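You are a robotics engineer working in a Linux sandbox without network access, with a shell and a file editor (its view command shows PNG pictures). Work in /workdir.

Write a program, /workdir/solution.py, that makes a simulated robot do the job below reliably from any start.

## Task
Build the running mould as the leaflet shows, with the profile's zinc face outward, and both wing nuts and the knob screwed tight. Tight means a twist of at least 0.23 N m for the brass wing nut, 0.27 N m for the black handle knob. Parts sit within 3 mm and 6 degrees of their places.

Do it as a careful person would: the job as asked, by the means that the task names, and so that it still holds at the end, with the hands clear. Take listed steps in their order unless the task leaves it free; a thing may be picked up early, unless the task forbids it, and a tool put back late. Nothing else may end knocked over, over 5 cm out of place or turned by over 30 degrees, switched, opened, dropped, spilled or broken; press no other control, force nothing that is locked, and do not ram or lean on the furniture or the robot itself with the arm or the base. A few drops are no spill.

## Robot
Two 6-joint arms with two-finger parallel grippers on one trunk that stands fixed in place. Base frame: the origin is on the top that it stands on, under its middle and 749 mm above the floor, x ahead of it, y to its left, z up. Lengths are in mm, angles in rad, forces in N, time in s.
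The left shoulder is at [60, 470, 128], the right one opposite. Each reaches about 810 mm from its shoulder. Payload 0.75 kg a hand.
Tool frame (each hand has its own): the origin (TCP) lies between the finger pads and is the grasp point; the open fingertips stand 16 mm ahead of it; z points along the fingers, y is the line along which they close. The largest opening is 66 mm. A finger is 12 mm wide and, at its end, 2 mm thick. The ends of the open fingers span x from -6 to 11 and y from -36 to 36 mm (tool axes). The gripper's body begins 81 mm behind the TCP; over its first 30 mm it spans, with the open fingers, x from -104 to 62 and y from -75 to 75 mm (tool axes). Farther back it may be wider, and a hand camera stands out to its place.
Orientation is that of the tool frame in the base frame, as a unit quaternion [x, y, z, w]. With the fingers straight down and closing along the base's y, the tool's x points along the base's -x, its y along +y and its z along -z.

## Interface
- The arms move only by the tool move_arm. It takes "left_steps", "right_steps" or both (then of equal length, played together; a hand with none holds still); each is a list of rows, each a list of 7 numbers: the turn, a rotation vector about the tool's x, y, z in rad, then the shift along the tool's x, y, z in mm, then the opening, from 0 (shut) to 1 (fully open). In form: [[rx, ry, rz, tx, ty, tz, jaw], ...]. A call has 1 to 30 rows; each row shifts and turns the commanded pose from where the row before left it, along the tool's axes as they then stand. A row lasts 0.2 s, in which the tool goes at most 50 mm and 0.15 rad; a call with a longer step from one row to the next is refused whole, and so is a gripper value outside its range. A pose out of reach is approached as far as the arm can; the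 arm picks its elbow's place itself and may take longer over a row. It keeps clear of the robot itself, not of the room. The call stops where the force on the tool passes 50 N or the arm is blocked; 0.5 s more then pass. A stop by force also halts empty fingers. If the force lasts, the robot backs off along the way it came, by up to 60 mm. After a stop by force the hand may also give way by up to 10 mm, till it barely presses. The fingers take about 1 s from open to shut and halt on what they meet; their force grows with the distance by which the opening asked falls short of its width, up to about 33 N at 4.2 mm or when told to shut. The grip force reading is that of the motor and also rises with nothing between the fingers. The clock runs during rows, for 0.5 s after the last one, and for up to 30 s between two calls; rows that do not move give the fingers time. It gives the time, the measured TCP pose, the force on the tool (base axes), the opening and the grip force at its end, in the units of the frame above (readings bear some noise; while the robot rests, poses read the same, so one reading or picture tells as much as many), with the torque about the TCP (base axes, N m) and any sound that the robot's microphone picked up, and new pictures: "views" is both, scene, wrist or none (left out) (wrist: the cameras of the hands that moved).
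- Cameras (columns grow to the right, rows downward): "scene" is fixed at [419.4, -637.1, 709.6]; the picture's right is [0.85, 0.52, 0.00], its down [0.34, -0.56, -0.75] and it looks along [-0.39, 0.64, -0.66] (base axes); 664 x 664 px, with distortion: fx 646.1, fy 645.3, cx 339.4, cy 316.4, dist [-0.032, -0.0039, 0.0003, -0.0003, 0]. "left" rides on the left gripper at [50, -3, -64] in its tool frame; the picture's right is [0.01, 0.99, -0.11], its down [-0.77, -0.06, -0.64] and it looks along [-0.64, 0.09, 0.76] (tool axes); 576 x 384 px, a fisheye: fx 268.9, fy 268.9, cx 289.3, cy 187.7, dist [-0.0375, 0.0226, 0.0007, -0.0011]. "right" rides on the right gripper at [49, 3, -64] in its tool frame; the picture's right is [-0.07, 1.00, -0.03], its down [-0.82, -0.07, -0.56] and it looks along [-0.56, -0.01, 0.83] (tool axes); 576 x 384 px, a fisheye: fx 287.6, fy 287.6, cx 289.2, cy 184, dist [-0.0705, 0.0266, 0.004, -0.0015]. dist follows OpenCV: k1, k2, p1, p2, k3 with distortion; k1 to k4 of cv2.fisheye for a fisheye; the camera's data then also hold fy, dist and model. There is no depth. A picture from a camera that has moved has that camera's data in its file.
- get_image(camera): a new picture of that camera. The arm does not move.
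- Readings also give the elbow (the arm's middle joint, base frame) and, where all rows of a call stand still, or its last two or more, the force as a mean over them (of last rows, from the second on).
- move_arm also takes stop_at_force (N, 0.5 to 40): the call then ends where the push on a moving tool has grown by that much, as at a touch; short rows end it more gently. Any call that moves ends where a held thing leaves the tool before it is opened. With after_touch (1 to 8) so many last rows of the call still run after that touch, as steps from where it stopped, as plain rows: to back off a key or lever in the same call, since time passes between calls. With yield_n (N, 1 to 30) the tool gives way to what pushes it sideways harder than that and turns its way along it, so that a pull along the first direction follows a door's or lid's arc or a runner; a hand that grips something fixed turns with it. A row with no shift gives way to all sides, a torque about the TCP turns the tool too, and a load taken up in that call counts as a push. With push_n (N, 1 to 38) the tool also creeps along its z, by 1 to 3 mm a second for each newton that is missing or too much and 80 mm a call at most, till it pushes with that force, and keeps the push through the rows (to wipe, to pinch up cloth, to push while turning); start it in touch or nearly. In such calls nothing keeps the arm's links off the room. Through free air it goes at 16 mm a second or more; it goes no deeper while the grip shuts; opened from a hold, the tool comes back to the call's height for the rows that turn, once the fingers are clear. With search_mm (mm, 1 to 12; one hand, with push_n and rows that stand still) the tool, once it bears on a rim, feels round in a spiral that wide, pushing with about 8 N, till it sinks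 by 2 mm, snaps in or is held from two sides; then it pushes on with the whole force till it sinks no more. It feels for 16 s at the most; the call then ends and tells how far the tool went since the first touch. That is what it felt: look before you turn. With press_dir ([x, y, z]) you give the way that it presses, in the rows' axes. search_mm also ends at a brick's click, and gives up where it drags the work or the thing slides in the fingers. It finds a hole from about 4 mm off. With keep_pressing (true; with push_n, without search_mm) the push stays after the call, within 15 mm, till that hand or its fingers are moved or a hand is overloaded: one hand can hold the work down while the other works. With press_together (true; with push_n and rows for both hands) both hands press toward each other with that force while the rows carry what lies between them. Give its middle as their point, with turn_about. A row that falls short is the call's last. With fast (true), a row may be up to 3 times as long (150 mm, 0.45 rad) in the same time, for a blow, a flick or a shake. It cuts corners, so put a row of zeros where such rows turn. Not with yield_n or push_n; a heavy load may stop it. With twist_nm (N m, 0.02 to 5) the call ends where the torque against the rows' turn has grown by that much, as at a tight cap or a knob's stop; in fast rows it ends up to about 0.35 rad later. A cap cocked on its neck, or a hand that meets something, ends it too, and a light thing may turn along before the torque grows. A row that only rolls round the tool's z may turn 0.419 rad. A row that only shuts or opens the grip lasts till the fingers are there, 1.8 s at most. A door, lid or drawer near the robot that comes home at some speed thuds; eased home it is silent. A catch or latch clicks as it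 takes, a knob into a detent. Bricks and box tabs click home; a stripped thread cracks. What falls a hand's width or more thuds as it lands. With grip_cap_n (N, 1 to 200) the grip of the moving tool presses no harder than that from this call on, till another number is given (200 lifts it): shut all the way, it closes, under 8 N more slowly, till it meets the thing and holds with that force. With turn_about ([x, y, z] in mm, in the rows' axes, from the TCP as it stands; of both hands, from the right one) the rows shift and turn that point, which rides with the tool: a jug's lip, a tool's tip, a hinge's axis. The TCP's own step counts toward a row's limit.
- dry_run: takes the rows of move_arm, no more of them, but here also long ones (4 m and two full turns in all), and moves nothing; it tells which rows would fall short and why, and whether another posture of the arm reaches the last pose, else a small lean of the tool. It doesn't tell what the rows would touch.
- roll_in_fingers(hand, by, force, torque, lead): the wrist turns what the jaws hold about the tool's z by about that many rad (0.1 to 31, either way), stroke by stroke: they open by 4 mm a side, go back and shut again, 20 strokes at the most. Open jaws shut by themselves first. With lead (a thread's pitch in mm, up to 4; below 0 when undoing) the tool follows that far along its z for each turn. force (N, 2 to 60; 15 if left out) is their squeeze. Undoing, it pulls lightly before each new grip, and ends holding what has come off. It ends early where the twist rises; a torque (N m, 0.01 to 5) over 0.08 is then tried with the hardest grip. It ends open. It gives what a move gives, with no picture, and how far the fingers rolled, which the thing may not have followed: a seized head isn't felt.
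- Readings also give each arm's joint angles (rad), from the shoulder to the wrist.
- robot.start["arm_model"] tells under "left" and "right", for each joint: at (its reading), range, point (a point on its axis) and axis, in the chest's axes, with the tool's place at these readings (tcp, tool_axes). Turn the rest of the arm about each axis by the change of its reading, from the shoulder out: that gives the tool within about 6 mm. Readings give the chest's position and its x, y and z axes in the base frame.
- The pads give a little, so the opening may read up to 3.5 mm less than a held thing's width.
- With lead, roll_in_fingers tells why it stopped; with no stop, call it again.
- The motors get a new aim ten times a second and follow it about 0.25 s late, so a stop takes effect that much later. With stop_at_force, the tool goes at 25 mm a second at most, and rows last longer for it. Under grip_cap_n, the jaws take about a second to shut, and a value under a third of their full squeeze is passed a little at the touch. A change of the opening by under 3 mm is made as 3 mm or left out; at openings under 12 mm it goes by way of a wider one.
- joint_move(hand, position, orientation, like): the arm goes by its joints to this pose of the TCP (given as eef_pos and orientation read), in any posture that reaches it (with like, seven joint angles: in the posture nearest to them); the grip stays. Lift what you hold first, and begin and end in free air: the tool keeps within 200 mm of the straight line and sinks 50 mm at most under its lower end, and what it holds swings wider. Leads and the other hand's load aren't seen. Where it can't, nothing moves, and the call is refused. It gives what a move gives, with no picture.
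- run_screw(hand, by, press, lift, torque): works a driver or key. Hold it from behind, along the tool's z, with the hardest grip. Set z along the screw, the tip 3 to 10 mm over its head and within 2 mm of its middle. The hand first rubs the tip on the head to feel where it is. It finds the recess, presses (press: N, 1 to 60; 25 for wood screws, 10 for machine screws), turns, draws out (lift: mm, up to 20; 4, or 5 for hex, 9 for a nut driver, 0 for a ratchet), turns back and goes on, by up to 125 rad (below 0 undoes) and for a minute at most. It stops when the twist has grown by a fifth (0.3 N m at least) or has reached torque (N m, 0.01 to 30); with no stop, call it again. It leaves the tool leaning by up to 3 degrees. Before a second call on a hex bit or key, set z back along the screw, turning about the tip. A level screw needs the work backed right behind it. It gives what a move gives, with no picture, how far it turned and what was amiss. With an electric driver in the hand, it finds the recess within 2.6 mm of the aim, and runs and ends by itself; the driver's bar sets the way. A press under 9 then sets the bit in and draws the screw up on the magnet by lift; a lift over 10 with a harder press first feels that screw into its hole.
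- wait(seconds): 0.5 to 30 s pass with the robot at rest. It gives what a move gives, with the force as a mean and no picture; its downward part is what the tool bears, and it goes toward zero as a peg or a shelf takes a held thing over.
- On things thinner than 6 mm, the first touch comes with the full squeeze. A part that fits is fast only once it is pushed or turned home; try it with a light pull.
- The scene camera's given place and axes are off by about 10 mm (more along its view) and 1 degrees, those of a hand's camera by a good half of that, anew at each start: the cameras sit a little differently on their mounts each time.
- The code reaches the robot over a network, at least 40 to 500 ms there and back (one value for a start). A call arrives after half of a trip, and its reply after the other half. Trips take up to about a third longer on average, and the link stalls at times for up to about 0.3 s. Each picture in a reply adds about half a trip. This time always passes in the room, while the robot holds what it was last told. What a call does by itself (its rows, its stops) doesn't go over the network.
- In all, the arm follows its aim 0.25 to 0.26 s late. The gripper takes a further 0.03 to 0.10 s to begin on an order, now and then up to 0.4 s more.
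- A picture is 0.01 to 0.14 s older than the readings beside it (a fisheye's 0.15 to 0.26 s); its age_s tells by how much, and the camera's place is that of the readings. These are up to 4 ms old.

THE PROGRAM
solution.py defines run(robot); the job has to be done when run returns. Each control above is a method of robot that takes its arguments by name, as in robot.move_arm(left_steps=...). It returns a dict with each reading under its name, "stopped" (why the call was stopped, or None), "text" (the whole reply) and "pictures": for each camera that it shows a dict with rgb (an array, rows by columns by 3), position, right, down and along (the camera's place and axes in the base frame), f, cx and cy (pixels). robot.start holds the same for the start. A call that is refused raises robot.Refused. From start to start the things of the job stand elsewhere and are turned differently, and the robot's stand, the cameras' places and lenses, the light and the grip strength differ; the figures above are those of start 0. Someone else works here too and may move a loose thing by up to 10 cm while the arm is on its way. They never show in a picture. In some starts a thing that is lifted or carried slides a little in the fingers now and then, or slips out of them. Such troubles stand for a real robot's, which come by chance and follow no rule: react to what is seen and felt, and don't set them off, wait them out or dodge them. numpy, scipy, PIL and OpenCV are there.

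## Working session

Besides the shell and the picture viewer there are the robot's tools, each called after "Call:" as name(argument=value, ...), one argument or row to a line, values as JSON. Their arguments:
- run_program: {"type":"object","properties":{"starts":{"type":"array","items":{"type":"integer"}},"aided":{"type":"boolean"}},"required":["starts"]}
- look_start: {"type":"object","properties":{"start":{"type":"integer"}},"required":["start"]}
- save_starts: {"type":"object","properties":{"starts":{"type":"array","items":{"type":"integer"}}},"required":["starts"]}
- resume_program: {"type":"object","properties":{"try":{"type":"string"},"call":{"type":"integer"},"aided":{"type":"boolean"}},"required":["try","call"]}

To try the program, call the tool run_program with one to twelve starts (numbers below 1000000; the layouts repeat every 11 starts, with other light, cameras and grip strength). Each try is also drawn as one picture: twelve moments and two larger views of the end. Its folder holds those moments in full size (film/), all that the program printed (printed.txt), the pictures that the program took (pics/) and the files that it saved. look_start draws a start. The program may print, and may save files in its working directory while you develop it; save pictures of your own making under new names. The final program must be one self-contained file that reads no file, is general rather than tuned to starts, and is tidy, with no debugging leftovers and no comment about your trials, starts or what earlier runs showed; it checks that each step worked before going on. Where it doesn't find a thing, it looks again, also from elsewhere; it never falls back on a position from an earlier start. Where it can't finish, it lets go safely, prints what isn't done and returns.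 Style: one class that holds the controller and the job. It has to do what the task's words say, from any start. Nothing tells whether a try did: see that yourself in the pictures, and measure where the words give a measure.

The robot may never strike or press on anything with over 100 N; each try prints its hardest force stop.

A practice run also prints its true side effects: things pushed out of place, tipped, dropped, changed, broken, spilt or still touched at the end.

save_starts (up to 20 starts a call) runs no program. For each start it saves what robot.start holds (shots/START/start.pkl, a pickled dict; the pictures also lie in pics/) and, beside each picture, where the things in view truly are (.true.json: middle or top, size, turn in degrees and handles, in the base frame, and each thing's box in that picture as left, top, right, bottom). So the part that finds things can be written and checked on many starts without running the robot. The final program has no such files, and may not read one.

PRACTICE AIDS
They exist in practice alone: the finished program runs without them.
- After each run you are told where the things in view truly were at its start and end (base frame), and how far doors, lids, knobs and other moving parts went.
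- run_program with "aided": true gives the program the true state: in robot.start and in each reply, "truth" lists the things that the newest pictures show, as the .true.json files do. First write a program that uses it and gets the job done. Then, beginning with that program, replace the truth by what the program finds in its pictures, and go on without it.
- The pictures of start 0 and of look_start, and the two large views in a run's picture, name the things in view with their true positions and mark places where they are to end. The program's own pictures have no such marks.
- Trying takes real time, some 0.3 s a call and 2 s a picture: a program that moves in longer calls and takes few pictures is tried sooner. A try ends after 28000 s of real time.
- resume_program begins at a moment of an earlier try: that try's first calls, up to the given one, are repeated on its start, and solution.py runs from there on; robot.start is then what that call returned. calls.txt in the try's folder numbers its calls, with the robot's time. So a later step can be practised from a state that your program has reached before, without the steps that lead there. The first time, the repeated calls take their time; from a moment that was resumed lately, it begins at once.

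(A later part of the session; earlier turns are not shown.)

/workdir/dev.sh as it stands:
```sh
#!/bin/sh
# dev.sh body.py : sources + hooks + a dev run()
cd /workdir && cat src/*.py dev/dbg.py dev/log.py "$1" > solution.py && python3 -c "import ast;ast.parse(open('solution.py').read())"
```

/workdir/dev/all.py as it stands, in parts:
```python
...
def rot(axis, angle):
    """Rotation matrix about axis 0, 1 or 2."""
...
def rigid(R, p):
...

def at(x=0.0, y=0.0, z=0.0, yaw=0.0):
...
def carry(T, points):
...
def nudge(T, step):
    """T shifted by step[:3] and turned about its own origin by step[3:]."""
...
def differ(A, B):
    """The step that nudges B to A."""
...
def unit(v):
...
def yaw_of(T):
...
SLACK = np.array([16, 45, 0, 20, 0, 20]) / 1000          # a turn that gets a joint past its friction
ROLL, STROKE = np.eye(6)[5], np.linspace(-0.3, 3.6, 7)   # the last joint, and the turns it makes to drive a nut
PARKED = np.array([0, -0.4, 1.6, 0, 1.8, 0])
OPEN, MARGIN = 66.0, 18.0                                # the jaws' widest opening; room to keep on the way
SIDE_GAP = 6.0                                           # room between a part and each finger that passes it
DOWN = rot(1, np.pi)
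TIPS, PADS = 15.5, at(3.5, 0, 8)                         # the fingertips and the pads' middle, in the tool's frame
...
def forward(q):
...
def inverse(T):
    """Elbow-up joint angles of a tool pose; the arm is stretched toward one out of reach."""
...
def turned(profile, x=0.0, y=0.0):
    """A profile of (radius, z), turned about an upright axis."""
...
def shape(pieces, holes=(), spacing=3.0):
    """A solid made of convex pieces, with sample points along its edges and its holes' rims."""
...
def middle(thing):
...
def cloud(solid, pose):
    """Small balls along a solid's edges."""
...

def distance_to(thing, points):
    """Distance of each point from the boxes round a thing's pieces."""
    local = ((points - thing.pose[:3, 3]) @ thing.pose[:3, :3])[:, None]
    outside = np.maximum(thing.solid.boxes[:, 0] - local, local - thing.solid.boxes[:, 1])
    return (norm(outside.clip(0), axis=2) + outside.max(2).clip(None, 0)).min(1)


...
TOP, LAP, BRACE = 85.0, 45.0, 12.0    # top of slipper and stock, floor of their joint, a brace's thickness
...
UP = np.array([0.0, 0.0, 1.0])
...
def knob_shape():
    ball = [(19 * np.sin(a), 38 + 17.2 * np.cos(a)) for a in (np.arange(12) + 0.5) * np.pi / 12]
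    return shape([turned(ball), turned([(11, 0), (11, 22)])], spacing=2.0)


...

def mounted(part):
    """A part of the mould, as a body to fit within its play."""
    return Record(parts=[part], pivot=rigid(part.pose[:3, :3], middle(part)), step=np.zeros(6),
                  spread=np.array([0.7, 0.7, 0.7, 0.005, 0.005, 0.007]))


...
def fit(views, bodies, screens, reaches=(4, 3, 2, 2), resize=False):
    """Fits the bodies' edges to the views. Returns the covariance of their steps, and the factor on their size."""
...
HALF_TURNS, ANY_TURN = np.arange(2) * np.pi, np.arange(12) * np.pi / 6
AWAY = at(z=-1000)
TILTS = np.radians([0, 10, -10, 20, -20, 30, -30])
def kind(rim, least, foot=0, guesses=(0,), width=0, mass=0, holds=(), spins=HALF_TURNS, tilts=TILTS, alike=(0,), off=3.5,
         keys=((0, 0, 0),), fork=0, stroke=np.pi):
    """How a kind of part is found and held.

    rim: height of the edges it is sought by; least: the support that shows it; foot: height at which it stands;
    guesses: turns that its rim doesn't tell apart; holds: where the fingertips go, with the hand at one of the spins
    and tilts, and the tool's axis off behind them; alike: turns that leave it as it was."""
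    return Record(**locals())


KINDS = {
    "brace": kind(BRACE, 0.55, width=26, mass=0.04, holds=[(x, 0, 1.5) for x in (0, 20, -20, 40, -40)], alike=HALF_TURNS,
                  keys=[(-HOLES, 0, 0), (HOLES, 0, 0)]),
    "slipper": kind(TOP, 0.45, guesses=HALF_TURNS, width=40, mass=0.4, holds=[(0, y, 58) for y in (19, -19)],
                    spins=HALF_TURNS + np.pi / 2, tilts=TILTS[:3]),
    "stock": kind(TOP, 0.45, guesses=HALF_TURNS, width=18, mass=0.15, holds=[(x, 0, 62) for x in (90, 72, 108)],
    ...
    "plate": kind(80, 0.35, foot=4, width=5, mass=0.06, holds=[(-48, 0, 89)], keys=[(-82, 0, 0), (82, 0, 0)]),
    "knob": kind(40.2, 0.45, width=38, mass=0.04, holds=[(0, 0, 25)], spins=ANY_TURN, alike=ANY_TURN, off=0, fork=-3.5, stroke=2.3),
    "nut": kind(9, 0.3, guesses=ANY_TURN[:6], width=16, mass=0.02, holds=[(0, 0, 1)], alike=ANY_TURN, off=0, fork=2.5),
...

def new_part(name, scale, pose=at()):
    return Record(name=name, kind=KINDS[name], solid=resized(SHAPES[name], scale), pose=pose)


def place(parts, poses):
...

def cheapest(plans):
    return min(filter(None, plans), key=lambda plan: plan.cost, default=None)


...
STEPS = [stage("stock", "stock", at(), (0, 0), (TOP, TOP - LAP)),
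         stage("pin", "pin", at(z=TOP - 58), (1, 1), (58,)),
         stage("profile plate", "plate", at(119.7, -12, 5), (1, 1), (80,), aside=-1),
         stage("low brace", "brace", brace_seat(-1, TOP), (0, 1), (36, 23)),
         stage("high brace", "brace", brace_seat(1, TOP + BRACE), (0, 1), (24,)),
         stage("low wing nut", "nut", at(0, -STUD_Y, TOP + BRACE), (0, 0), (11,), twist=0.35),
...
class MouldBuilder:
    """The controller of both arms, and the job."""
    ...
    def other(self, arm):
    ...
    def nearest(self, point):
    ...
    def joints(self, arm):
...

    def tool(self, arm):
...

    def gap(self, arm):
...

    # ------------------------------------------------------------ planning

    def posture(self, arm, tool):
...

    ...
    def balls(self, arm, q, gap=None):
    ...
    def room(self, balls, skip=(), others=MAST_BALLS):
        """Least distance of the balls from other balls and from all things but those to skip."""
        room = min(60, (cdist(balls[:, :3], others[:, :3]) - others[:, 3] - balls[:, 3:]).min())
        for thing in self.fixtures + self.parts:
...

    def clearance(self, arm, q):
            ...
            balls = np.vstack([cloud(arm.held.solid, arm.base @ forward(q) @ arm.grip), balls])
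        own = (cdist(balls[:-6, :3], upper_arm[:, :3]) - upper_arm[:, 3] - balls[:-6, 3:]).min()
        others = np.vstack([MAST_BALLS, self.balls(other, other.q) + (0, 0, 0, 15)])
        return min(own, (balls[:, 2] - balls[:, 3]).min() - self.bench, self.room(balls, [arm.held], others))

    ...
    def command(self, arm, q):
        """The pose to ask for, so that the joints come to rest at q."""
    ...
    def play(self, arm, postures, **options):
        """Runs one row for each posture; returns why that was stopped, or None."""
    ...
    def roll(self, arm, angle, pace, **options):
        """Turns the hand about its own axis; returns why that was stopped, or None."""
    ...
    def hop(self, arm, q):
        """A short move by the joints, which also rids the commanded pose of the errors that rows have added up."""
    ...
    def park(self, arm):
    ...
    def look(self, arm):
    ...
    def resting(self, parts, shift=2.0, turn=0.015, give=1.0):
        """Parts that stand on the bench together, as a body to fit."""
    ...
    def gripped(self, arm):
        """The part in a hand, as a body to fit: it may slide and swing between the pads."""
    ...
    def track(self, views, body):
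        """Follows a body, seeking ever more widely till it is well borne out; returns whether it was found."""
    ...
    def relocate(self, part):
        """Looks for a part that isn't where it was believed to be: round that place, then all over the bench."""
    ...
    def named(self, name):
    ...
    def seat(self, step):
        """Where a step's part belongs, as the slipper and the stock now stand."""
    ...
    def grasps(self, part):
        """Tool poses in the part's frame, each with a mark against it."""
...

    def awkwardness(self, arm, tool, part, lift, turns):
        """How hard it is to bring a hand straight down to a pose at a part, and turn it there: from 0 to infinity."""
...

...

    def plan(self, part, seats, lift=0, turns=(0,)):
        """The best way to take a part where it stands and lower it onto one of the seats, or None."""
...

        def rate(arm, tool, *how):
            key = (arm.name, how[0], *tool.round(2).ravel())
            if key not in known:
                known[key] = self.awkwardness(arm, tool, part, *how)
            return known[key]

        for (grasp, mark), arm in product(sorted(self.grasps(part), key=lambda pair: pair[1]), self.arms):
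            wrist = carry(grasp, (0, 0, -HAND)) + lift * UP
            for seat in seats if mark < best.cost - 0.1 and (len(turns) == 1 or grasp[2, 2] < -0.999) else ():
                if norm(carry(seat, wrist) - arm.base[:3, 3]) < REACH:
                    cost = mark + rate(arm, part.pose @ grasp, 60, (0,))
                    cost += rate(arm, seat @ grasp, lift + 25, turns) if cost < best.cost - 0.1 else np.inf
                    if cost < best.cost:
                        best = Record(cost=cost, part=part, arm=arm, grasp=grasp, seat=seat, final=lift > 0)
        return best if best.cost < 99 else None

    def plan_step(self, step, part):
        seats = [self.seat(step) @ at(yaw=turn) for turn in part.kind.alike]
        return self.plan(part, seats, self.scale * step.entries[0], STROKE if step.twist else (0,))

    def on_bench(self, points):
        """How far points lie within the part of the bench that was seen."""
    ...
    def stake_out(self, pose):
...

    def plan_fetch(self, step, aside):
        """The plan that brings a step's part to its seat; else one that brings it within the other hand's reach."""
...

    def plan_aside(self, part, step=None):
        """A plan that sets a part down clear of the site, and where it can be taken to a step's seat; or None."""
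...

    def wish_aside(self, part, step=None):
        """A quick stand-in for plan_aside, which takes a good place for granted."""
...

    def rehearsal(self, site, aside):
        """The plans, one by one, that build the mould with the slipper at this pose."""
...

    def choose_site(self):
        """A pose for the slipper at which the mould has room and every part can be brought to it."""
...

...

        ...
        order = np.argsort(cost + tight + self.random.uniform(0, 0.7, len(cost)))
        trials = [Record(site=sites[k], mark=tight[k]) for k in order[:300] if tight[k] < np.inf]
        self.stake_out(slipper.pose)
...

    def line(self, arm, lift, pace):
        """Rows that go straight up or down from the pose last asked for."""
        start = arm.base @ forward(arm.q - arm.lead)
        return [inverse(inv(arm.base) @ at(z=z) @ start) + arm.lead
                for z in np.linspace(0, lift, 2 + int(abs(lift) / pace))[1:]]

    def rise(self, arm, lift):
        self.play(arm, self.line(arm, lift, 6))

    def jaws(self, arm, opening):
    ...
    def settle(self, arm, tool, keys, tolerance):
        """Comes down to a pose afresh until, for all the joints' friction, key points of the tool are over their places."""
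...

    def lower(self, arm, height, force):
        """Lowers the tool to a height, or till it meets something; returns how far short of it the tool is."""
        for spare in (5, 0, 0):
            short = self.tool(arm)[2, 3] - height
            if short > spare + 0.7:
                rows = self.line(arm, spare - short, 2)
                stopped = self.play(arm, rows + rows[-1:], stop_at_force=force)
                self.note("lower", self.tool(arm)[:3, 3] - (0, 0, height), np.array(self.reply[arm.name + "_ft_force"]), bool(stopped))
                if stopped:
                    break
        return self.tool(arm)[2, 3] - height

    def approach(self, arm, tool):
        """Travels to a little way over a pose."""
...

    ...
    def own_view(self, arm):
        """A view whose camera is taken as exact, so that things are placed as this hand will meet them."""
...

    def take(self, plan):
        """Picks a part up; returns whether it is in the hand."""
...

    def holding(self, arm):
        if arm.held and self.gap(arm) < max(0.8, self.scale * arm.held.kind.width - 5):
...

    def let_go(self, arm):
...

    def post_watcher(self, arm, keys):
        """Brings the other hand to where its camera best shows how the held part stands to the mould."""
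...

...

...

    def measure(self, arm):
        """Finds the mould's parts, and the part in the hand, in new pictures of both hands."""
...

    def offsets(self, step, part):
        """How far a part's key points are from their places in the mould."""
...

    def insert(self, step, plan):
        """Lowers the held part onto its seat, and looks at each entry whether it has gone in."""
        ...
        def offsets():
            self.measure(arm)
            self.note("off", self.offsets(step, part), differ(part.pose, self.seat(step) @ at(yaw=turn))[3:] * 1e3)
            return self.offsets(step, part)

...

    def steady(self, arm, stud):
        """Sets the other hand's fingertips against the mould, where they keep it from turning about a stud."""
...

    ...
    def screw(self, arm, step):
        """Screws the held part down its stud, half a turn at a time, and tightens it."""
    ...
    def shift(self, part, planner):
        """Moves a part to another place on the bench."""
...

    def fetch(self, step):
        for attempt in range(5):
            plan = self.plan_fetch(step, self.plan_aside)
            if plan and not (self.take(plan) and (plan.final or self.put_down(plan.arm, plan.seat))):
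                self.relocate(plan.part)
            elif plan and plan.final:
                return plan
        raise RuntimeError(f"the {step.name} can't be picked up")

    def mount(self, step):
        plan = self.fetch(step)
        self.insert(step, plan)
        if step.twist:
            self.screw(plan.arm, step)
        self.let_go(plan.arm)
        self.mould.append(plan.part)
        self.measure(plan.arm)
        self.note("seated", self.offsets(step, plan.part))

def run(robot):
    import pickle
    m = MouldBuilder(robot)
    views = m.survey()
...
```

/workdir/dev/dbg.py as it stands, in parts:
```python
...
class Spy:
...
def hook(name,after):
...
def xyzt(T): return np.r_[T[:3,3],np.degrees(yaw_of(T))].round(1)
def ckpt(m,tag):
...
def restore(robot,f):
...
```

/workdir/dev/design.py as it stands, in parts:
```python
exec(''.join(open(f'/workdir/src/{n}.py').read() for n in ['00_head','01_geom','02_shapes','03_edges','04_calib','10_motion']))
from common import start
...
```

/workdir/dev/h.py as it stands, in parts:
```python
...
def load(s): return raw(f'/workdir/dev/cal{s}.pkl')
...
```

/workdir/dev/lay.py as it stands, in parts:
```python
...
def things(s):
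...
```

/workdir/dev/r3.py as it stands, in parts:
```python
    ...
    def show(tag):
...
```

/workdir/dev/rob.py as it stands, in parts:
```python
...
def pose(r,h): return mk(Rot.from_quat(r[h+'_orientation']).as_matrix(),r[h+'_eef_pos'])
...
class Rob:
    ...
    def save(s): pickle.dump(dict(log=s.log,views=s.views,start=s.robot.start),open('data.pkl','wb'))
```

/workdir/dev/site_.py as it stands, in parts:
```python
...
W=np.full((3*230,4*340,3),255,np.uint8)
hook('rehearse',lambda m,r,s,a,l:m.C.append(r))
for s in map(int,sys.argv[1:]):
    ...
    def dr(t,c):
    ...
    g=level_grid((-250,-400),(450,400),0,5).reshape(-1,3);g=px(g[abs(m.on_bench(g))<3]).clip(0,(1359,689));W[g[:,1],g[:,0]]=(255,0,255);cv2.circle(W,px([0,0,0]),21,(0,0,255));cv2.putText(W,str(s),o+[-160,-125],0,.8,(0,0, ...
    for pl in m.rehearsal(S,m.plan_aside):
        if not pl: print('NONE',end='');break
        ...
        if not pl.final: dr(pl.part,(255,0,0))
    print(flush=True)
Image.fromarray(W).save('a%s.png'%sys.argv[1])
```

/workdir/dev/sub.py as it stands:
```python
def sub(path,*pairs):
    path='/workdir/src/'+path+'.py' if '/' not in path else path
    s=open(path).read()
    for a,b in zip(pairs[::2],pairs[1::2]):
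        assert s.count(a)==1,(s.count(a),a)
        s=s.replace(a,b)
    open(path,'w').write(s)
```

```bash
cd /workdir/dev; python3 - <<'E'
from sub import sub
sub('02_shapes','''    ball = [(19 * np.sin(a), 38 + 17.2 * np.cos(a)) for a in (np.arange(12) + 0.5) * np.pi / 12]
    return shape([turned(ball), turned([(11, 0), (11, 22)])], spacing=2.0)
''','''    return shape([turned([(11.8, 0), (11.8, 16), (11, 22)]), turned([(11, 22), (17, 31), (19, 42), (15, 51), (4, 55)])], spacing=2.0)
''')
sub('01_geom','np.linspace(-0.3, 3.6, 7)   #','np.linspace(0, 3.75, 7)     #')
sub('05_job','kind(40.2,','kind(43,','(0, 20, -20, 40, -40)','(0, 20, -20, 40, -40, 62, -62)','stroke=np.pi','stroke=np.pi + 0.3')
sub('03_edges','''def mounted(part):
    """A part of the mould, as a body to fit within its play."""
    return Record(parts=[part], pivot=rigid(part.pose[:3, :3], middle(part)), step=np.zeros(6),
                  spread=np.array([0.7, 0.7, 0.7, 0.005, 0.005, 0.007]))
''','''def mounted(part, seat, play=1.0):
    """A part of the mould, as a body to fit within its play about a seat."""
    pivot = at(*seat[:3, 3], yaw_of(part.pose))
    return Record(parts=[part], pivot=pivot, step=differ(inv(pivot) @ part.pose, at()), loose=np.full(6, 0.7),
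                  spread=play * np.array([0.6, 0.6, 0.4, 0.004, 0.004, 0.1 if part.name == "nut" else 0.007]))
''')
def cut(path,a,b,new):
    s=open('/workdir/src/'+path+'.py').read();i=s.index(a);j=s.index(b) if b else len(s);open('/workdir/src/'+path+'.py','w').write(s[:i]+new+s[j:])
sub('12_plan','def plan(self, part, seats, lift=0, turns=(0,)):','def plan(self, part, seats, lift=0):','part, lift, turns):','part, lift, turns=(0,)):',
'''rate(arm, tool, *how):
            key = (arm.name, how[0], *''','''rate(arm, tool, lift):
            key = (arm.name, lift, *''','part, *how)','part, lift)',' and (len(turns) == 1 or grasp[2, 2] < -0.999)','',', 60, (0,))',', 60)','lift + 25, turns)','lift + 25)',
', STROKE if step.twist else (0,))\n',''')

    def plan_screwing(self, step, part):
        """Which hand turns a part on its stud, from which posture, and how the other holds a brace; or None."""
        stud, best = self.seat(step), Record(cost=99)
        holds = sorted(((brace, grasp, mark / 4 + 2 * np.exp(-norm((brace.pose @ grasp - stud)[:2, 3]) / 60))
                        for brace in self.mould if brace.name == "brace" for grasp, mark in self.grasps(brace)),
                       key=lambda hold: hold[2])
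        for arm in self.arms:
            helper, turns = self.other(arm), []
            for yaw in ANY_TURN:
                tool = stud @ rigid(rot(2, yaw) @ DOWN, (0, 0, TIPS + self.scale * part.kind.holds[0][2] + 3.5))
                if (cost := self.awkwardness(arm, tool, part, 40, STROKE)) < best.cost:
                    q = inverse(inv(arm.base) @ tool)
                    turns.append((cost, tool, np.vstack([self.balls(arm, q + turn * ROLL, OPEN) for turn in STROKE])))
            for brace, grasp, mark in holds if turns else ():
                if mark + min(turn[0] for turn in turns) < best.cost - 0.1:
                    mark += self.awkwardness(helper, brace.pose @ grasp, brace, 45)
                    for cost, tool, swept in turns if mark < best.cost else ():
                        room = apart(self.balls(helper, inverse(inv(helper.base) @ brace.pose @ grasp), 26), swept)
                        if room > 15 and (cost := cost + mark + 2 * np.exp(-room / 12)) < best.cost:
                            best = Record(cost=cost, arm=arm, start=inv(stud) @ tool, hold=Record(arm=helper, part=brace, grasp=grasp))
        return best if best.cost < 99 else None
''')
cut('12_plan','    def plan_fetch','    def plan_aside','')
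cut('12_plan','    def wish_aside','    def choose_site','''    def rehearsal(self, site):
        """The costs, one by one, of building the mould with the slipper at this pose."""
        slipper = self.named("slipper")[0]
        for part in filter(self.in_the_way, self.parts):
            part.pose = AWAY
            yield 1 + (part.name != "nut")
        if site is not slipper.pose:
            yield 1.5 + price(self.plan(slipper, [site]))
        slipper.pose, self.mould = site, [slipper]
        for step in STEPS:
            plan = cheapest(self.plan_step(step, part) for part in self.named(step.kind))
            if plan is None:
                part = min(self.named(step.kind), key=lambda part: part.pose[2, 3])
                yield np.inf if part.kind.foot else 0 if part.pose is AWAY else 2 + 2 * (part.name != "nut")
                part.pose = self.seat(step)
                plan = self.plan_step(step, part)
            yield price(plan)
            plan.part.pose = plan.seat
            self.mould.append(plan.part)
            if step.twist:
                yield price(self.plan_screwing(step, plan.part))

    def rehearse(self, site, limit):
        """What it would cost to build the mould at a site, reckoned no further than the limit."""
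        poses, total = [part.pose for part in self.parts], 0
        self.stake_out(site)
        for cost in self.rehearsal(site):
            if (total := total + cost) >= limit:
                break
        place(self.parts, poses)
        self.mould = []
        return total

''')
cut('12_plan','        trials = [Record(site=sites',None,'''        trials, best = [(tight[k], sites[k]) for k in order[:300] if tight[k] < np.inf], (np.inf, None)
        self.stake_out(slipper.pose)
        if self.room(cloud(self.site[1].solid, slipper.pose), [p for p in self.parts if p.name != "block"]) > 20:
            trials.insert(0, (0, slipper.pose))
        for mark, site in trials:
            best = min(best, (mark + self.rehearse(site, best[0] - mark + 0.01), site), key=lambda trial: trial[0])
        if best[1] is None:
            raise RuntimeError("there is no room to build the mould")
        self.stake_out(best[1])
        return best[1]
''')
sub('05_job','''def cheapest(plans):
    return min(filter(None, plans), key=lambda plan: plan.cost, default=None)
''','''def price(plan):
    return plan.cost if plan else np.inf


def cheapest(plans):
    return min(plans, key=price, default=None)
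''')
sub('02_shapes','''def distance_to(''','''def apart(balls, others):
    return (cdist(balls[:, :3], others[:, :3]) - others[:, 3] - balls[:, 3:]).min()


def distance_to(''')
sub('10_motion','(cdist(balls[:, :3], others[:, :3]) - others[:, 3] - balls[:, 3:]).min())','apart(balls, others))',
'''        own = (cdist(balls[:-6, :3], upper_arm[:, :3]) - upper_arm[:, 3] - balls[:-6, 3:]).min()
''','','min(own, (balls[:, 2] - balls[:, 3]).min() - self.bench, ','min(apart(balls[:-6], upper_arm), (balls[:, 2] - balls[:, 3]).min() - self.bench,\n                   ')
cut('13_hand','    def lower(','    def approach','''    def lower(self, arm, height, force):
        """Lowers the tool to a height, or till it gets no further; returns how far short of it the tool is."""
        short, idle = self.tool(arm)[2, 3] - height, self.push(arm)
        while short > 0.7:
            rows = self.line(arm, 5 * (short > 10) - short, 2)
            stopped = self.play(arm, rows + rows[-1:], stop_at_force=float(np.clip(force + idle - self.push(arm), 3, force)))
            self.note("lower", self.tool(arm)[:3, 3] - (0, 0, height), np.array(self.reply[arm.name + "_ft_force"]), bool(stopped))
            before, short = short, self.tool(arm)[2, 3] - height
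            if short > before - 1:
                break
        return short

''')
cut('13_hand','    def take(','    def holding','''    def straddle(self, plan, parts):
        """Lowers the open fingers round a part that stands with these parts; returns whether they got there."""
        arm, part = plan.arm, plan.part
        clear = at(z=min(38, part.solid.high[2] - carry(plan.grasp, (0, 0, TIPS))[2] + 8))
        arm.opening = OPEN
        self.approach(arm, clear @ part.pose @ plan.grasp)
        for tolerance in (1.5, 0.6):
            views = [self.own_view(arm)]
            if part.kind.foot:
                self.track(views, self.resting(self.named("block") + self.named("pin") + self.named("plate"), give=2))
            if not self.track(views, self.resting(parts, give=2)):
                return False
            self.settle(arm, clear @ part.pose @ plan.grasp, [(0, 0, TIPS)], tolerance)
        self.jaws(arm, self.scale * part.kind.width + 2 * SIDE_GAP)
        if self.lower(arm, (part.pose @ plan.grasp)[2, 3], 6) < 4:
            return True
        self.rise(arm, 45)
        return False

    def shut_on(self, arm, part):
        self.jaws(arm, 0)
        self.note("grip", self.gap(arm), self.scale * part.kind.width, self.reply[arm.name + "_grip_force"])
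        return -5 < self.gap(arm) - self.scale * part.kind.width < 2

    def take(self, plan):
        """Picks a part up; returns whether it is in the hand."""
        arm, part = plan.arm, plan.part
        self.park(self.other(arm))
        if not self.straddle(plan, [part]):
            return False
        if self.shut_on(arm, part):
            slid = differ(inv(self.tool(arm)) @ part.pose @ plan.grasp, at()) * (1, 0, 1, 0, 1, 0)
            arm.held, arm.grip, arm.load = part, nudge(at(), slid) @ inv(plan.grasp), part.kind.mass * self.scale**3
            self.rise(arm, 45)
        else:
            self.let_go(arm)
        return self.holding(arm)

''')
cut('13_hand','    def measure(','    def offsets(self','''    def measure(self, arm, part):
        """Finds the mould, and a part in the hand or newly on the mould, in new pictures of both hands."""
        views = [self.own_view(arm), self.look(self.other(arm))]
        bodies = [self.gripped(arm) if arm.held else mounted(part, part.pose, 3), self.resting(self.mould, give=2)]
        for body in bodies:
            if not self.track(views, body):
                raise RuntimeError(f"the {body.parts[0].name} isn't where it was")
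        fit(views, bodies, self.parts, (3, 2))
        seats = [self.mould[0].pose] + [self.seat(step) for step in STEPS]
        fit(views, bodies[:1] + list(map(mounted, self.mould, seats)), self.parts, (2, 2))
        if arm.held:
            arm.grip = inv(self.tool(arm)) @ part.pose

''')
cut('13_hand','    def steady(',None,'''    def screw(self, step, part):
        """Screws a part down its stud and tightens it, while the other hand holds the mould by a brace."""
        plan = self.plan_screwing(step, part)
        if plan is None:
            raise RuntimeError(f"the hands have no room to screw the {step.name}")
        arm, helper, stroke = plan.arm, plan.hold.arm, part.kind.stroke
        self.note("screwing", arm.name, plan.cost, plan.hold.grasp[:3, 3], np.degrees(np.arccos(-plan.hold.grasp[2, 2])))
        start = self.seat(step) @ plan.start
        ahead = (yaw_of(start) - yaw_of(part.pose)) % np.pi * (part.name == "nut")
        fork = Record(arm=arm, part=part, grasp=inv(part.pose) @ start @ at(yaw=ahead))
        self.park(arm)
        if not (self.straddle(plan.hold, self.mould + [part]) and self.shut_on(helper, plan.hold.part)
                and self.straddle(fork, self.mould + [part])):
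            raise RuntimeError(f"the hands don't get to the {step.name}")
        goal, idle = inverse(inv(arm.base) @ self.seat(step) @ plan.start), []
        self.hop(arm, arm.q - arm.lead)
        for _ in range(40):
            self.jaws(arm, self.scale * part.kind.width + part.kind.fork)
            stopped = self.roll(arm, stroke - ahead, 0.11, twist_nm=0.2)
            self.note("stroke", self.tool(arm)[:3, 3] - (arm.base @ forward(goal))[:3, 3], self.gap(arm), self.twist(arm), np.array(self.reply[arm.name + "_ft_force"]), self.tool(helper)[:3, 3])
            if stopped:
                break
            idle.append(self.twist(arm))
            self.jaws(arm, OPEN - 10)
            self.roll(arm, -stroke, 0.39)
            arm.q, ahead = arm.q + 0.5 * (goal - self.joints(arm)) * (1 - ROLL), 0
        for _ in range(16):
            self.roll(arm, 0.012, 0.02)
            self.note("tight", self.joints(arm)[5] * 1e3, self.gap(arm), self.twist(arm) - np.median(idle), np.array(self.reply[arm.name + "_ft_force"]), self.tool(helper)[:3, 3])
            if self.twist(arm) - np.median(idle) > step.twist:
                break
        self.roll(arm, -0.03, 0.02)
        part.pose = at(*self.seat(step)[:3, 3], yaw_of(self.tool(arm)) + 0.5)
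        self.jaws(arm, OPEN - 20)
        self.let_go(arm)
        self.let_go(helper)
        self.measure(arm, part)
''')
sub('13_hand','            self.measure(arm)\n','            self.measure(arm, part)\n')
sub('10_motion','''    # ------------------------------------------------------------ planning''','''    def push(self, arm):
        return self.reply[arm.name + "_ft_force"][2]

    def twist(self, arm):
        return self.reply[arm.name + "_ft_torque"][2]

    # ------------------------------------------------------------ planning''')
cut('14_build','    def fetch(',None,'''    def fetch(self, step):
        for attempt in range(5):
            plan = cheapest(self.plan_step(step, part) for part in self.named(step.kind))
            if plan is None:
                self.shift(self.named(step.kind)[0], lambda part: self.plan_aside(part, step))
            elif self.take(plan):
                return plan
            else:
                self.relocate(plan.part)
        raise RuntimeError(f"the {step.name} can't be picked up")

    def mount(self, step):
        plan = self.fetch(step)
        self.insert(step, plan)
        self.let_go(plan.arm)
        self.measure(plan.arm, plan.part)
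        self.note("released", self.offsets(step, plan.part))
        if step.twist:
            self.screw(step, plan.part)
        self.note("seated", self.offsets(step, plan.part))
        self.mould.append(plan.part)
''')
sub('12_plan',', final=lift > 0)',')')
sub('/workdir/dev/site_.py','lambda m,r,s,a,l:m.C.append(r)','lambda m,r,s,l:m.C.append(r if r<l else 99)')
s=open('site_.py').read();a=s.index('    for pl in m.rehearsal');b=s.index('    print(flush')
open('site_.py','w').write(s[:a]+'''    def show(pl,mark=''): print('%s%s:%s%.1f/%d'%(mark,pl.part.name,pl.arm.name[0],pl.cost,round(np.degrees(np.arccos(-pl.grasp[2,2])))),end=' ');pl.part.pose=pl.seat;mark and dr(pl.part,(255,0,0))
    try:
      for p in way: show(m.plan_aside(p),'*')
      m.mould=m.named('slipper');m.mould[0].pose=S
      for st in STEPS:
        pl=cheapest(m.plan_step(st,p) for p in m.named(st.kind))
        if not pl: p=m.named(st.kind)[0];show(m.plan_aside(p,st),'**');pl=m.plan_step(st,p)
        show(pl)
        if st.twist: q=m.plan_screwing(st,pl.part);print('(%s%.1f)'%(q.arm.name[0],q.cost),end=' ')
        m.mould.append(pl.part)
    except AttributeError: print('NONE',end='')
'''+s[b:])
E
cat > sites.sh <<'E'
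cd /workdir/dev; export OMP_NUM_THREADS=1 OPENBLAS_NUM_THREADS=1; (timeout 500 python3 site_.py 0 1 2 3 4 5 > o1.txt 2>&1 & timeout 500 python3 site_.py 6 7 8 9 10 > o2.txt 2>&1; wait); cat o1.txt o2.txt; python3 -c "
from PIL import Image,ImageChops
ImageChops.darker(Image.open('a0.png'),Image.open('a6.png')).save('a.png')"
E
cat >> sub.py <<'E'
def cut(path,a,b,new):
    s=open('/workdir/src/'+path+'.py').read();i=s.index(a);j=s.index(b) if b else len(s);open('/workdir/src/'+path+'.py','w').write(s[:i]+new+s[j:])
E
sh sites.sh
```

```text
0 45s 221 5.4 37 [ 155.  -120.    -9.1   90. ] *nut:r0.0/0 stock:l0.0/0 pin:r0.1/0 plate:l0.6/10 brace:r0.2/0 brace:r0.0/0 nut:l0.7/20 (r0.5) nut:l0.5/20 (r0.6) knob:l0.0/0 (l0.4) 
1 35s 182 5.3 3 [185.  -45.   -5.2  70. ] *nut:r0.0/0 stock:l0.0/0 pin:r0.1/0 plate:l0.0/0 brace:r0.2/0 brace:r0.0/0 nut:r0.1/0 (r0.6) nut:l0.3/10 (r0.7) knob:l0.0/0 (l0.5) 
2 82s 300 4.1 51 [200.   60.   -2.3 -70. ] stock:r0.0/0 pin:l0.0/0 plate:r0.0/0 brace:l0.2/0 brace:l0.0/0 nut:r0.1/0 (l0.7) nut:r0.6/20 (l0.5) knob:r0.0/0 (r0.4) 
3 99s 300 8.5 15 [245.  -30.   -2.3 150. ] stock:l0.0/0 pin:l0.3/0 plate:l0.0/0 brace:r0.4/0 brace:r0.0/0 nut:l0.1/0 (l0.6) nut:l0.6/20 (r0.7) NONE
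4 138s 301 4.6 32 [215.   30.   -2.1 -60. ] stock:r0.0/0 pin:r0.1/0 plate:r0.0/0 brace:l0.2/0 brace:l0.3/0 nut:r0.1/0 (l0.8) nut:r0.5/20 (l0.6) knob:r0.0/0 (r0.5) 
6 62s 226 5.8 25 [ 200.     0.    -4.8 -140. ] *nut:l0.0/0 stock:l0.3/0 pin:l0.1/0 plate:l0.3/0 brace:r0.2/0 brace:r0.3/0 nut:l0.1/0 (l0.5) nut:l0.5/20 (r0.6) knob:l0.5/20 (r0.5) 
7 152s 301 8.5 15 [230.  -30.   -5.3 150. ] stock:l0.0/0 pin:l0.2/0 plate:l0.0/0 brace:r0.3/0 NONE
8 123s 241 13.3 31 [ 185.   -15.    -4.7 -140. ] *nut:l0.0/0 stock:l0.4/10 pin:l0.1/0 plate:l0.3/0 brace:r0.2/0 NONE
9 131s 300 8.2 39 [ 185.    30.    -0.9 -130. ] stock:l0.1/0 pin:l0.0/0 plate:l0.0/0 brace:r0.2/0 brace:r0.0/0 nut:l0.1/0 (l0.7) nut:l0.3/10 (r0.7) NONE
```

View /workdir/dev/a.png

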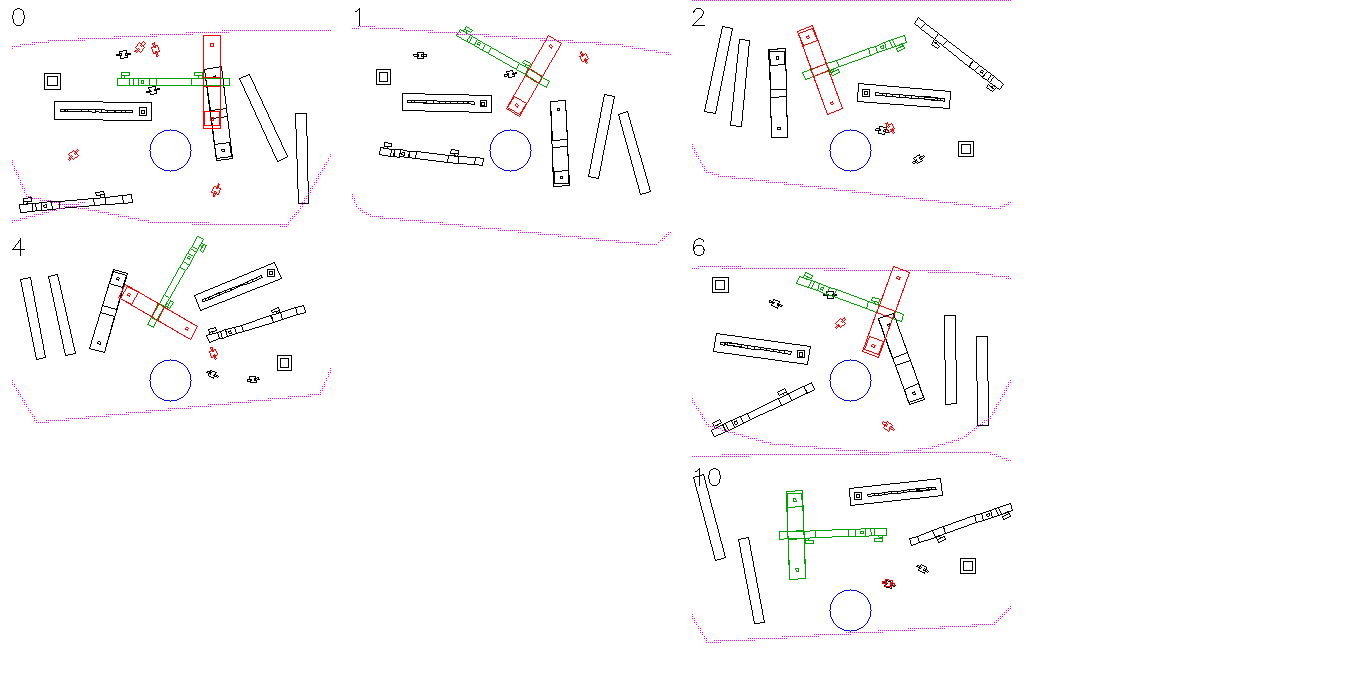

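```bash
cd /workdir; cat dev/dry2.py; cat > dev/r3.py <<'E'
def run(robot):
    import re
    m=MouldBuilder(Spy(robot));arm=m.arms[0];m.hop(arm,arm.q);m.park(m.arms[1]);m.park(arm);out=open('dry.txt','w');first=True
    for op in (66,38):
      m.jaws(arm,op)
      for az in (-90,-45):
        for z in (1,28):
          for spin in (0,90,180,270):
            res=[]
            for tilt in (-10,0,10,20,30):
                def tool(r):
                    a=np.radians(az);return at(yaw=a)@rigid(rot(1,np.radians(tilt))@rot(2,np.radians(spin))@DOWN,(r,0,z-131))@at(z=-TIPS)
                rs=np.arange(225,95,-5);qs=[inverse(tool(r)) for r in rs]
                way=[m.command(arm,q) for q in list(np.linspace(arm.q,qs[0],5)[1:-1])+qs]
                t=robot.dry_run(left_steps=m.rows(arm,way))['text'];print(op,az,z,spin,tilt,t.replace('\n',' | '),file=out)
E
./dev.sh dev/r3.py
```

```text
from h import *
D=pickle.load(open('dryD.pkl','rb'));S=at(60,470,128)
T=np.array([forward(q) for q,b in D]);bad=np.array([b for q,b in D]);Q=np.array([q for q,b in D])
base=norm(T[:,:2,3],axis=1)<260;bad=bad[base];res=[]
for gap in (40,66):
  B=np.array([arm_balls(q,gap)[:-10] for q in Q[base]])
  for sel,name in((np.r_[:22],'fing'),(np.r_[:24,26,29,30],'fp'),(np.r_[:31],'all')):
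    b=B[:,sel]
    for x in (-40,-20,0):
     for z in range(-130,30,10):
      d=(norm(b[...,:3]-(x,0,z),axis=2)-b[...,3]).min(1);R=d[bad].max();res.append(((d[~bad]<R).sum(),gap,name,'ball',x,z,round(R)))
    for hx,hy,z in product((40,60,80,100),(0,40,60,80,100),range(-100,40,10)):
      o=np.maximum((-182,-hy,-128)-b[...,:3],b[...,:3]-(hx,hy,z));d=(norm(o.clip(0),axis=2)-b[...,3]).min(1);R=d[bad].max();res.append(((d[~bad]<R).sum(),gap,name,'box',hx,hy,z,round(R)))
print(len(bad),bad.sum())
for r in sorted(res)[:8]: print(r)
for r in [r for r in sorted(res) if r[2]=='all'][:3]+[r for r in sorted(res) if r[3]=='ball'][:3]+[r for r in sorted(res) if r[3]=='ball' and r[2]=='all'][:3]: print(r)
```

Call:
run_program(
  starts=[9],
  aided=true,
)

```text
start 9: the program ran to its end; ended at 65 s after 167 calls; force stops 0; side effects: none; picture: runs/020_start9/film.png
truly, at the start (base frame, mm): slotted beech slipper middle [38.0, -144.0, 58.0], turned 103.0 degrees; notched pine stock middle [-65.0, 192.0, 59.0], turned 94.0 degrees; zinc profile plate middle [52.0, 234.0, 55.0], turned -110.0 degrees; red-headed locking pin middle [15.0, 132.0, 40.0], turned -169.0 degrees; dark wooden brace middle [94.0, -247.0, 5.0], turned -168.0 degrees; dark wooden brace middle [104.0, -304.0, 5.0], turned -177.0 degrees; brass wing nut middle [185.0, 125.0, 8.0], turned 75.0 degrees; brass wing nut middle [207.0, 219.0, 8.0], turned 127.0 degrees; black handle knob middle [161.0, 377.0, 26.0], turned 91.0 degrees; slotted wooden block middle [47.0, 220.0, 11.0], turned 70.0 degrees
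truly, at the end (base frame, mm): slotted beech slipper middle [38.0, -144.0, 58.0], turned 103.0 degrees; notched pine stock middle [-65.0, 192.0, 59.0], turned 94.0 degrees; zinc profile plate middle [52.0, 234.0, 55.0], turned -110.0 degrees; red-headed locking pin middle [15.0, 132.0, 40.0], turned -169.0 degrees; dark wooden brace middle [94.0, -247.0, 5.0], turned -168.0 degrees; dark wooden brace middle [104.0, -304.0, 5.0], turned -177.0 degrees; brass wing nut middle [185.0, 125.0, 8.0], turned 75.0 degrees; brass wing nut middle [207.0, 219.0, 8.0], turned 127.0 degrees; black handle knob middle [161.0, 377.0, 26.0], turned 91.0 degrees
```

```bash
cd /workdir; sed -n '2p;7p;12p' runs/020_start9/dry.txt | cut -c1-900
```

```text
66 -90 1 0 0 left hand would fall short: row 18, 19, 20, 21, 22, 23, 24, 25, 26, 27, 28, 29 (row 18: the arm would meet the robot's body; short by 5.0 mm and 0.0 rad; no clear posture reaches the last pose from here)
66 -90 1 90 0 left hand would fall short: row 14, 15, 16, 17, 18, 19, 20, 21, 22, 23, 24, 25, 26, 27, 28, 29 (row 14: the arm would meet the robot's body; short by 8.0 mm and 0.0 rad; no clear posture reaches the last pose from here)
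66 -90 1 180 0 left hand would fall short: row 4, 5, 6, 7, 8, 9, 10, 11, 12, 13, 14, 15, 16, 17, 18, 19, 20, 21, 22, 23, 24, 25, 26, 27, 28, 29 (row 4: joint 6 at its end (1 is at the shoulder); short by 10.0 mm and 0.035 rad; no clear posture reaches the last pose from here)
```

```bash
cd /workdir; python3 - <<'E'
import re
from collections import defaultdict
D=defaultdict(list)
for l in open('runs/020_start9/dry.txt'):
    op,az,z,spin,tilt=map(int,l.split()[:5]);m=re.search(r'\(row (\d+): ([^;]*)',l)
    D[op,az,z].append(('%3d'%(225-5*(int(m[1])-4))+('b' if 'body' in m[2] else 'j' if 'joint' in m[2] else '?')) if m else ' ok ')
print('opening az z | spin 0,90,180,270 x tilt -10..30')
for k,v in D.items(): print('%2d %3d %2d'%k,' | '.join(' '.join(v[i:i+5]) for i in range(0,20,5)))
E
cd dev; python3 - <<'E'
from lay import things
import numpy as np
for s in range(20):
    print(s,[(t['name'][-5:],round(r),round(np.degrees(np.arctan2(d[1],d[0]))),round(t['yaw'])) for t in things(s) if (r:=np.hypot(*(d:=np.array(t['centre'][:2])-(60,470*np.sign(t['centre'][1])))))<195],end=' ')
E
```

```text
opening az z | spin 0,90,180,270 x tilt -10..30
66 -90  1 180b 155b 115b 105b 100b | 195b 175b 150b 140b 130b | 225j 225j 225j 225j 225j | 195b 180b 150b 140b 130b
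66 -90 28 135b 125b 110b 110b 110b | 175b 160b 150b 140b 135b | 225j 225j 225j 225j 225j | 175b 160b 150b 140b 135b
66 -45  1 180b 130b 115b 105b 100b | 200b 170b 155b 145b 135b | 225j 225j 225j 225j 225j | 200b 170b 155b 145b 140b
66 -45 28 135b 125b 110b 110b 110b | 175b 165b 155b 145b 140b | 225j 225j 225j 225j 225j | 175b 165b 155b 145b 140b
38 -90  1 180b 155b 120b 105b 100b | 195b 175b 135b 125b 120b | 225j 225j 225j 225j 225j | 195b 180b 135b 125b 120b
38 -90 28 140b 130b 115b 110b 110b | 160b 145b 135b 125b 120b | 225j 225j 225j 225j 225j | 160b 145b 135b 125b 120b
38 -45  1 180b 135b 120b 110b 105b | 200b 155b 140b 130b 125b | 225j 225j 225j 225j 225j | 200b 155b 145b 135b 125b
38 -45 28 140b 125b 115b 115b 115b | 165b 150b 140b 130b 125b | 225j 225j 225j 225j 225j | 165b 150b 140b 130b 130b
0 [('brace', 162, 122, -178)] 1 [('brace', 174, 114, -164)] 2 [(' knob', 185, 106, -83)] 3 [(' knob', 160, -45, 136)] 4 [('brace', 156, -55, 11), (' knob', 186, 97, -61)] 5 [('brace', 172, 126, 166)] 6 [('brace', 150, 115, -179)] 7 [('brace', 124, 98, -170)] 8 [('brace', 141, 78, 179), (' knob', 134, -85, 68)] 9 [('brace', 172, 75, -177), (' knob', 137, -43, 91)] 10 [(' knob', 183, 73, -41)] 11 [('brace', 162, 122, -179)] 12 [('brace', 174, 114, -164)] 13 [(' knob', 185, 106, -83)] 14 [(' knob', 160, -45, 136)] 15 [('brace', 156, -55, 11), (' knob', 186, 97, -61)] 16 [('brace', 172, 126, 166)] 17 [('brace', 150, 115, -179)] 18 [('brace', 124, 98, -170)] 19 [('brace', 141, 78, 179), (' knob', 134, -85, 68)] 
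```

```bash
cd /workdir
cat > dev/r3.py <<'E'
def run(robot):
    r=MouldBuilder(Spy(robot))
    for a in r.arms: r.hop(a,a.q)
    for a in r.arms: r.park(a)
    KINDS['brace'].holds+=[(80,0,1.5),(-80,0,1.5),(96,0,1.5),(-96,0,1.5)]
    for s,name in ((7,'brace'),(8,'brace'),(8,'knob'),(9,'knob')):
        m=MouldBuilder.__new__(MouldBuilder);m.__dict__=_pk.load(open(f'/workdir/dev/found{s}.pkl','rb'))[0];m.robot=r.robot
        for a,b in zip(m.arms,r.arms): a.q,a.aim=b.q,b.aim
        for p in m.parts: p.kind=KINDS[p.name]
        p=min(m.named(name),key=lambda p:norm((middle(p)-m.nearest(middle(p)).base[:3,3])[:2]));arm=m.nearest(middle(p))
        for arm.opening in (66,p.kind.width+14):
            m.held_off={};ok=[]
            for (g,mark),(h,sp,t) in zip(m.grasps(p),product(p.kind.holds,p.kind.spins,p.kind.tilts)):
                c=m.awkwardness(arm,p.pose@g,p,60)
                if c<9: ok.append('%d/%d/%d:%.1f'%(h[0],round(np.degrees(sp)),round(np.degrees(t)),c))
            print(s,name,arm.opening,len(m.held_off),*ok)
E
./dev.sh dev/r3.py
```

```text
(no output)
```

Call:
run_program(
  starts=[9],
  aided=true,
)

```text
start 9: the program ran to its end; ended at 173 s after 508 calls; force stops 0; side effects: none; picture: runs/021_start9/film.png
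truly, at the start (base frame, mm): slotted beech slipper middle [38.0, -144.0, 58.0], turned 103.0 degrees; notched pine stock middle [-65.0, 192.0, 59.0], turned 94.0 degrees; zinc profile plate middle [52.0, 234.0, 55.0], turned -110.0 degrees; red-headed locking pin middle [15.0, 132.0, 40.0], turned -169.0 degrees; dark wooden brace middle [94.0, -247.0, 5.0], turned -168.0 degrees; dark wooden brace middle [104.0, -304.0, 5.0], turned -177.0 degrees; brass wing nut middle [185.0, 125.0, 8.0], turned 75.0 degrees; brass wing nut middle [207.0, 219.0, 8.0], turned 127.0 degrees; black handle knob middle [161.0, 377.0, 26.0], turned 91.0 degrees; slotted wooden block middle [47.0, 220.0, 11.0], turned 70.0 degrees
truly, at the end (base frame, mm): slotted beech slipper middle [38.0, -144.0, 58.0], turned 103.0 degrees; notched pine stock middle [-65.0, 192.0, 59.0], turned 94.0 degrees; zinc profile plate middle [52.0, 234.0, 55.0], turned -110.0 degrees; red-headed locking pin middle [15.0, 132.0, 40.0], turned -169.0 degrees; dark wooden brace middle [94.0, -247.0, 5.0], turned -168.0 degrees; dark wooden brace middle [104.0, -304.0, 5.0], turned -177.0 degrees; brass wing nut middle [185.0, 125.0, 8.0], turned 75.0 degrees; brass wing nut middle [207.0, 219.0, 8.0], turned 127.0 degrees; black handle knob middle [161.0, 377.0, 26.0], turned 91.0 degrees
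7 brace 66 50 96/0/30:0.0 96/180/-30:0.2
7 brace 40 50 96/0/30:0.0 96/180/-30:0.2
8 brace 66 152 -62/180/30:0.0 -80/0/-20:0.0 -80/0/-30:0.2 -80/180/20:0.0 -80/180/30:0.0 -96/0/-10:0.0 -96/0/-20:0.1 -96/0/-30:0.2 -96/180/10:0.0 -96/180/20:0.0 -96/180/30:0.0
8 brace 40 152 -62/180/30:0.0 -80/0/-20:0.0 -80/0/-30:0.2 -80/180/20:0.0 -80/180/30:0.0 -96/0/-10:0.0 -96/0/-20:0.1 -96/0/-30:0.2 -96/180/10:0.0 -96/180/20:0.0 -96/180/30:0.0
8 knob 66 24 0/270/10:0.0 0/270/20:0.1
8 knob 52 24 0/270/10:0.0 0/270/20:0.1
9 knob 66 25 0/300/10:0.8 0/300/20:0.0 0/300/30:0.0 0/330/20:0.0 0/330/30:0.0
9 knob 52 25 0/300/10:0.8 0/300/20:0.0 0/300/30:0.0 0/330/20:0.0 0/330/30:0.0
```

```bash
cd /workdir/dev; python3 - <<'E'
from sub import *
sub('12_plan','def plan(self, part, seats, lift=0):','def plan(self, part, seats, lift=0, arms=None):','pair[1]), self.arms):','pair[1]), arms or self.arms):',
'def plan_step(self, step, part):','def plan_step(self, step, part, arms=None):','self.scale * step.entries[0])','self.scale * step.entries[0], arms)',
'''    def rehearsal(self''','''    def plan_drag(self, part, step):
        """A plan that draws a brace by one end away from an arm's base, to where it can be picked up; or None."""
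        home, spots = part.pose, []
        away = unit((middle(part) - self.nearest(middle(part)).base[:3, 3]) * (1, 1, 0))
        for length, turn in product((70, 100, 130), (0, 0.5, -0.5, 1, -1, 1.5, -1.5)):
            way = [at(*share * length * rot(2, turn) @ away) @ home for share in (0.25, 0.5, 0.75, 1)]
            balls, part.pose = np.vstack([cloud(part.solid, pose) for pose in way]), way[-1]
            if self.room(balls, [part]) > 5 and self.on_bench(middle(part)) > 50 and (onward := self.plan_step(step, part)):
                spots.append((onward.cost + length / 500, part.pose))
        part.pose, part.kind = home, BRACE_END
        plan = next(filter(None, (self.plan(part, [spot]) for _, spot in sorted(spots, key=lambda spot: spot[0]))), None)
        part.kind = KINDS[part.name]
        return plan

    def rehearsal(self''',
'''        slipper = self.named("slipper")[0]
        for part in filter(self.in_the_way''','''        slipper, hands = self.named("slipper")[0], {part.name: self.nearest(middle(part)) for part in self.parts}
        for part in filter(self.in_the_way''',
'''0 if part.pose is AWAY else 2 + 2 * (part.name != "nut")
                part.pose = self.seat(step)
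                plan = self.plan_step(step, part)
''','''part.pose is not AWAY
                part.pose = self.seat(step)
                plan = self.plan_step(step, part, [hands[part.name]])
            if plan is None:
                yield 4
                plan = self.plan_step(step, part)
''','''        for mark, site in trials:
            best = min''','''        for rank, (mark, site) in enumerate(trials):
            if rank < 100 or best[0] > 8:
                best = min''')
sub('05_job','''

def new_part''','''BRACE_END = kind(BRACE, 0.55, width=26, holds=[(x, 0, 1.5) for x in (80, -80, 97, -97)], tilts=np.r_[TILTS, 0.7, -0.7, 0.85, -0.85])


def new_part''')
sub('13_hand','''    def post_watcher''','''    def drag(self, plan):
        """Slides a part along the bench; returns whether it got to its place."""
        arm, part = plan.arm, plan.part
        self.park(self.other(arm))
        if not self.straddle(plan, [part]):
            return False
        if self.shut_on(arm, part):
            self.rise(arm, 6)
            self.play(arm, self.line(arm, (plan.seat - part.pose)[:3, 3], 6))
            part.pose = plan.seat
        self.let_go(arm)
        return self.track([self.look(arm)], self.resting([part]))

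    def post_watcher''','''    def line(self, arm, lift, pace):
        """Rows that go straight up or down from''','''    def line(self, arm, shift, pace):
        """Rows that go straight on from''','at(z=z) @ start)','at(*point) @ start)','for z in np.linspace(0, lift, 2 + int(abs(lift) / pace))','for point in np.linspace(0, shift, 2 + int(norm(shift) / pace))',
'self.line(arm, lift, 6)','self.line(arm, lift * UP, 6)','self.line(arm, 5 * (short > 10) - short, 2)','self.line(arm, (5 * (short > 10) - short) * UP, 2)')
sub('14_build','''            if plan is None:
                self.shift(self.named(step.kind)[0], lambda part: self.plan_aside(part, step))
''','''            if plan is None:
                self.bring_within_reach(self.named(step.kind)[-attempt % len(self.named(step.kind))], step)
''','''    def fetch(''','''    def bring_within_reach(self, part, step):
        plan = part.name == "brace" and self.plan_drag(part, step)
        if not plan:
            self.shift(part, lambda part: self.plan_aside(part, step))
        elif not self.drag(plan):
            self.relocate(part)

    def fetch(''')
open('log.py','a').write('''hook('drag',lambda m,r,pl:m.note('drag',r,xyzt(pl.seat),xyzt(pl.part.pose),pl.grasp[:3,3]))
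_screw=MouldBuilder.screw
def _s(m,*a): ckpt(m,'before screw');return _screw(m,*a)
MouldBuilder.screw=_s
''')
E
cat > r2.py <<'E'
def run(robot):
    m=restore(robot,'/workdir/runs/018_start4/ck_692.pkl')
    try:
        arm=m.arms[1];p=arm.held;m.let_go(arm);m.measure(arm,p);m.screw(STEPS[5],p);print(m.offsets(STEPS[5],p));m.mould.append(p)
        m.mount(STEPS[7])
    except Exception:
        import traceback;print(traceback.format_exc()[-400:])
E
cd ..; ./dev.sh dev/r2.py
```

```text
(no output)
```

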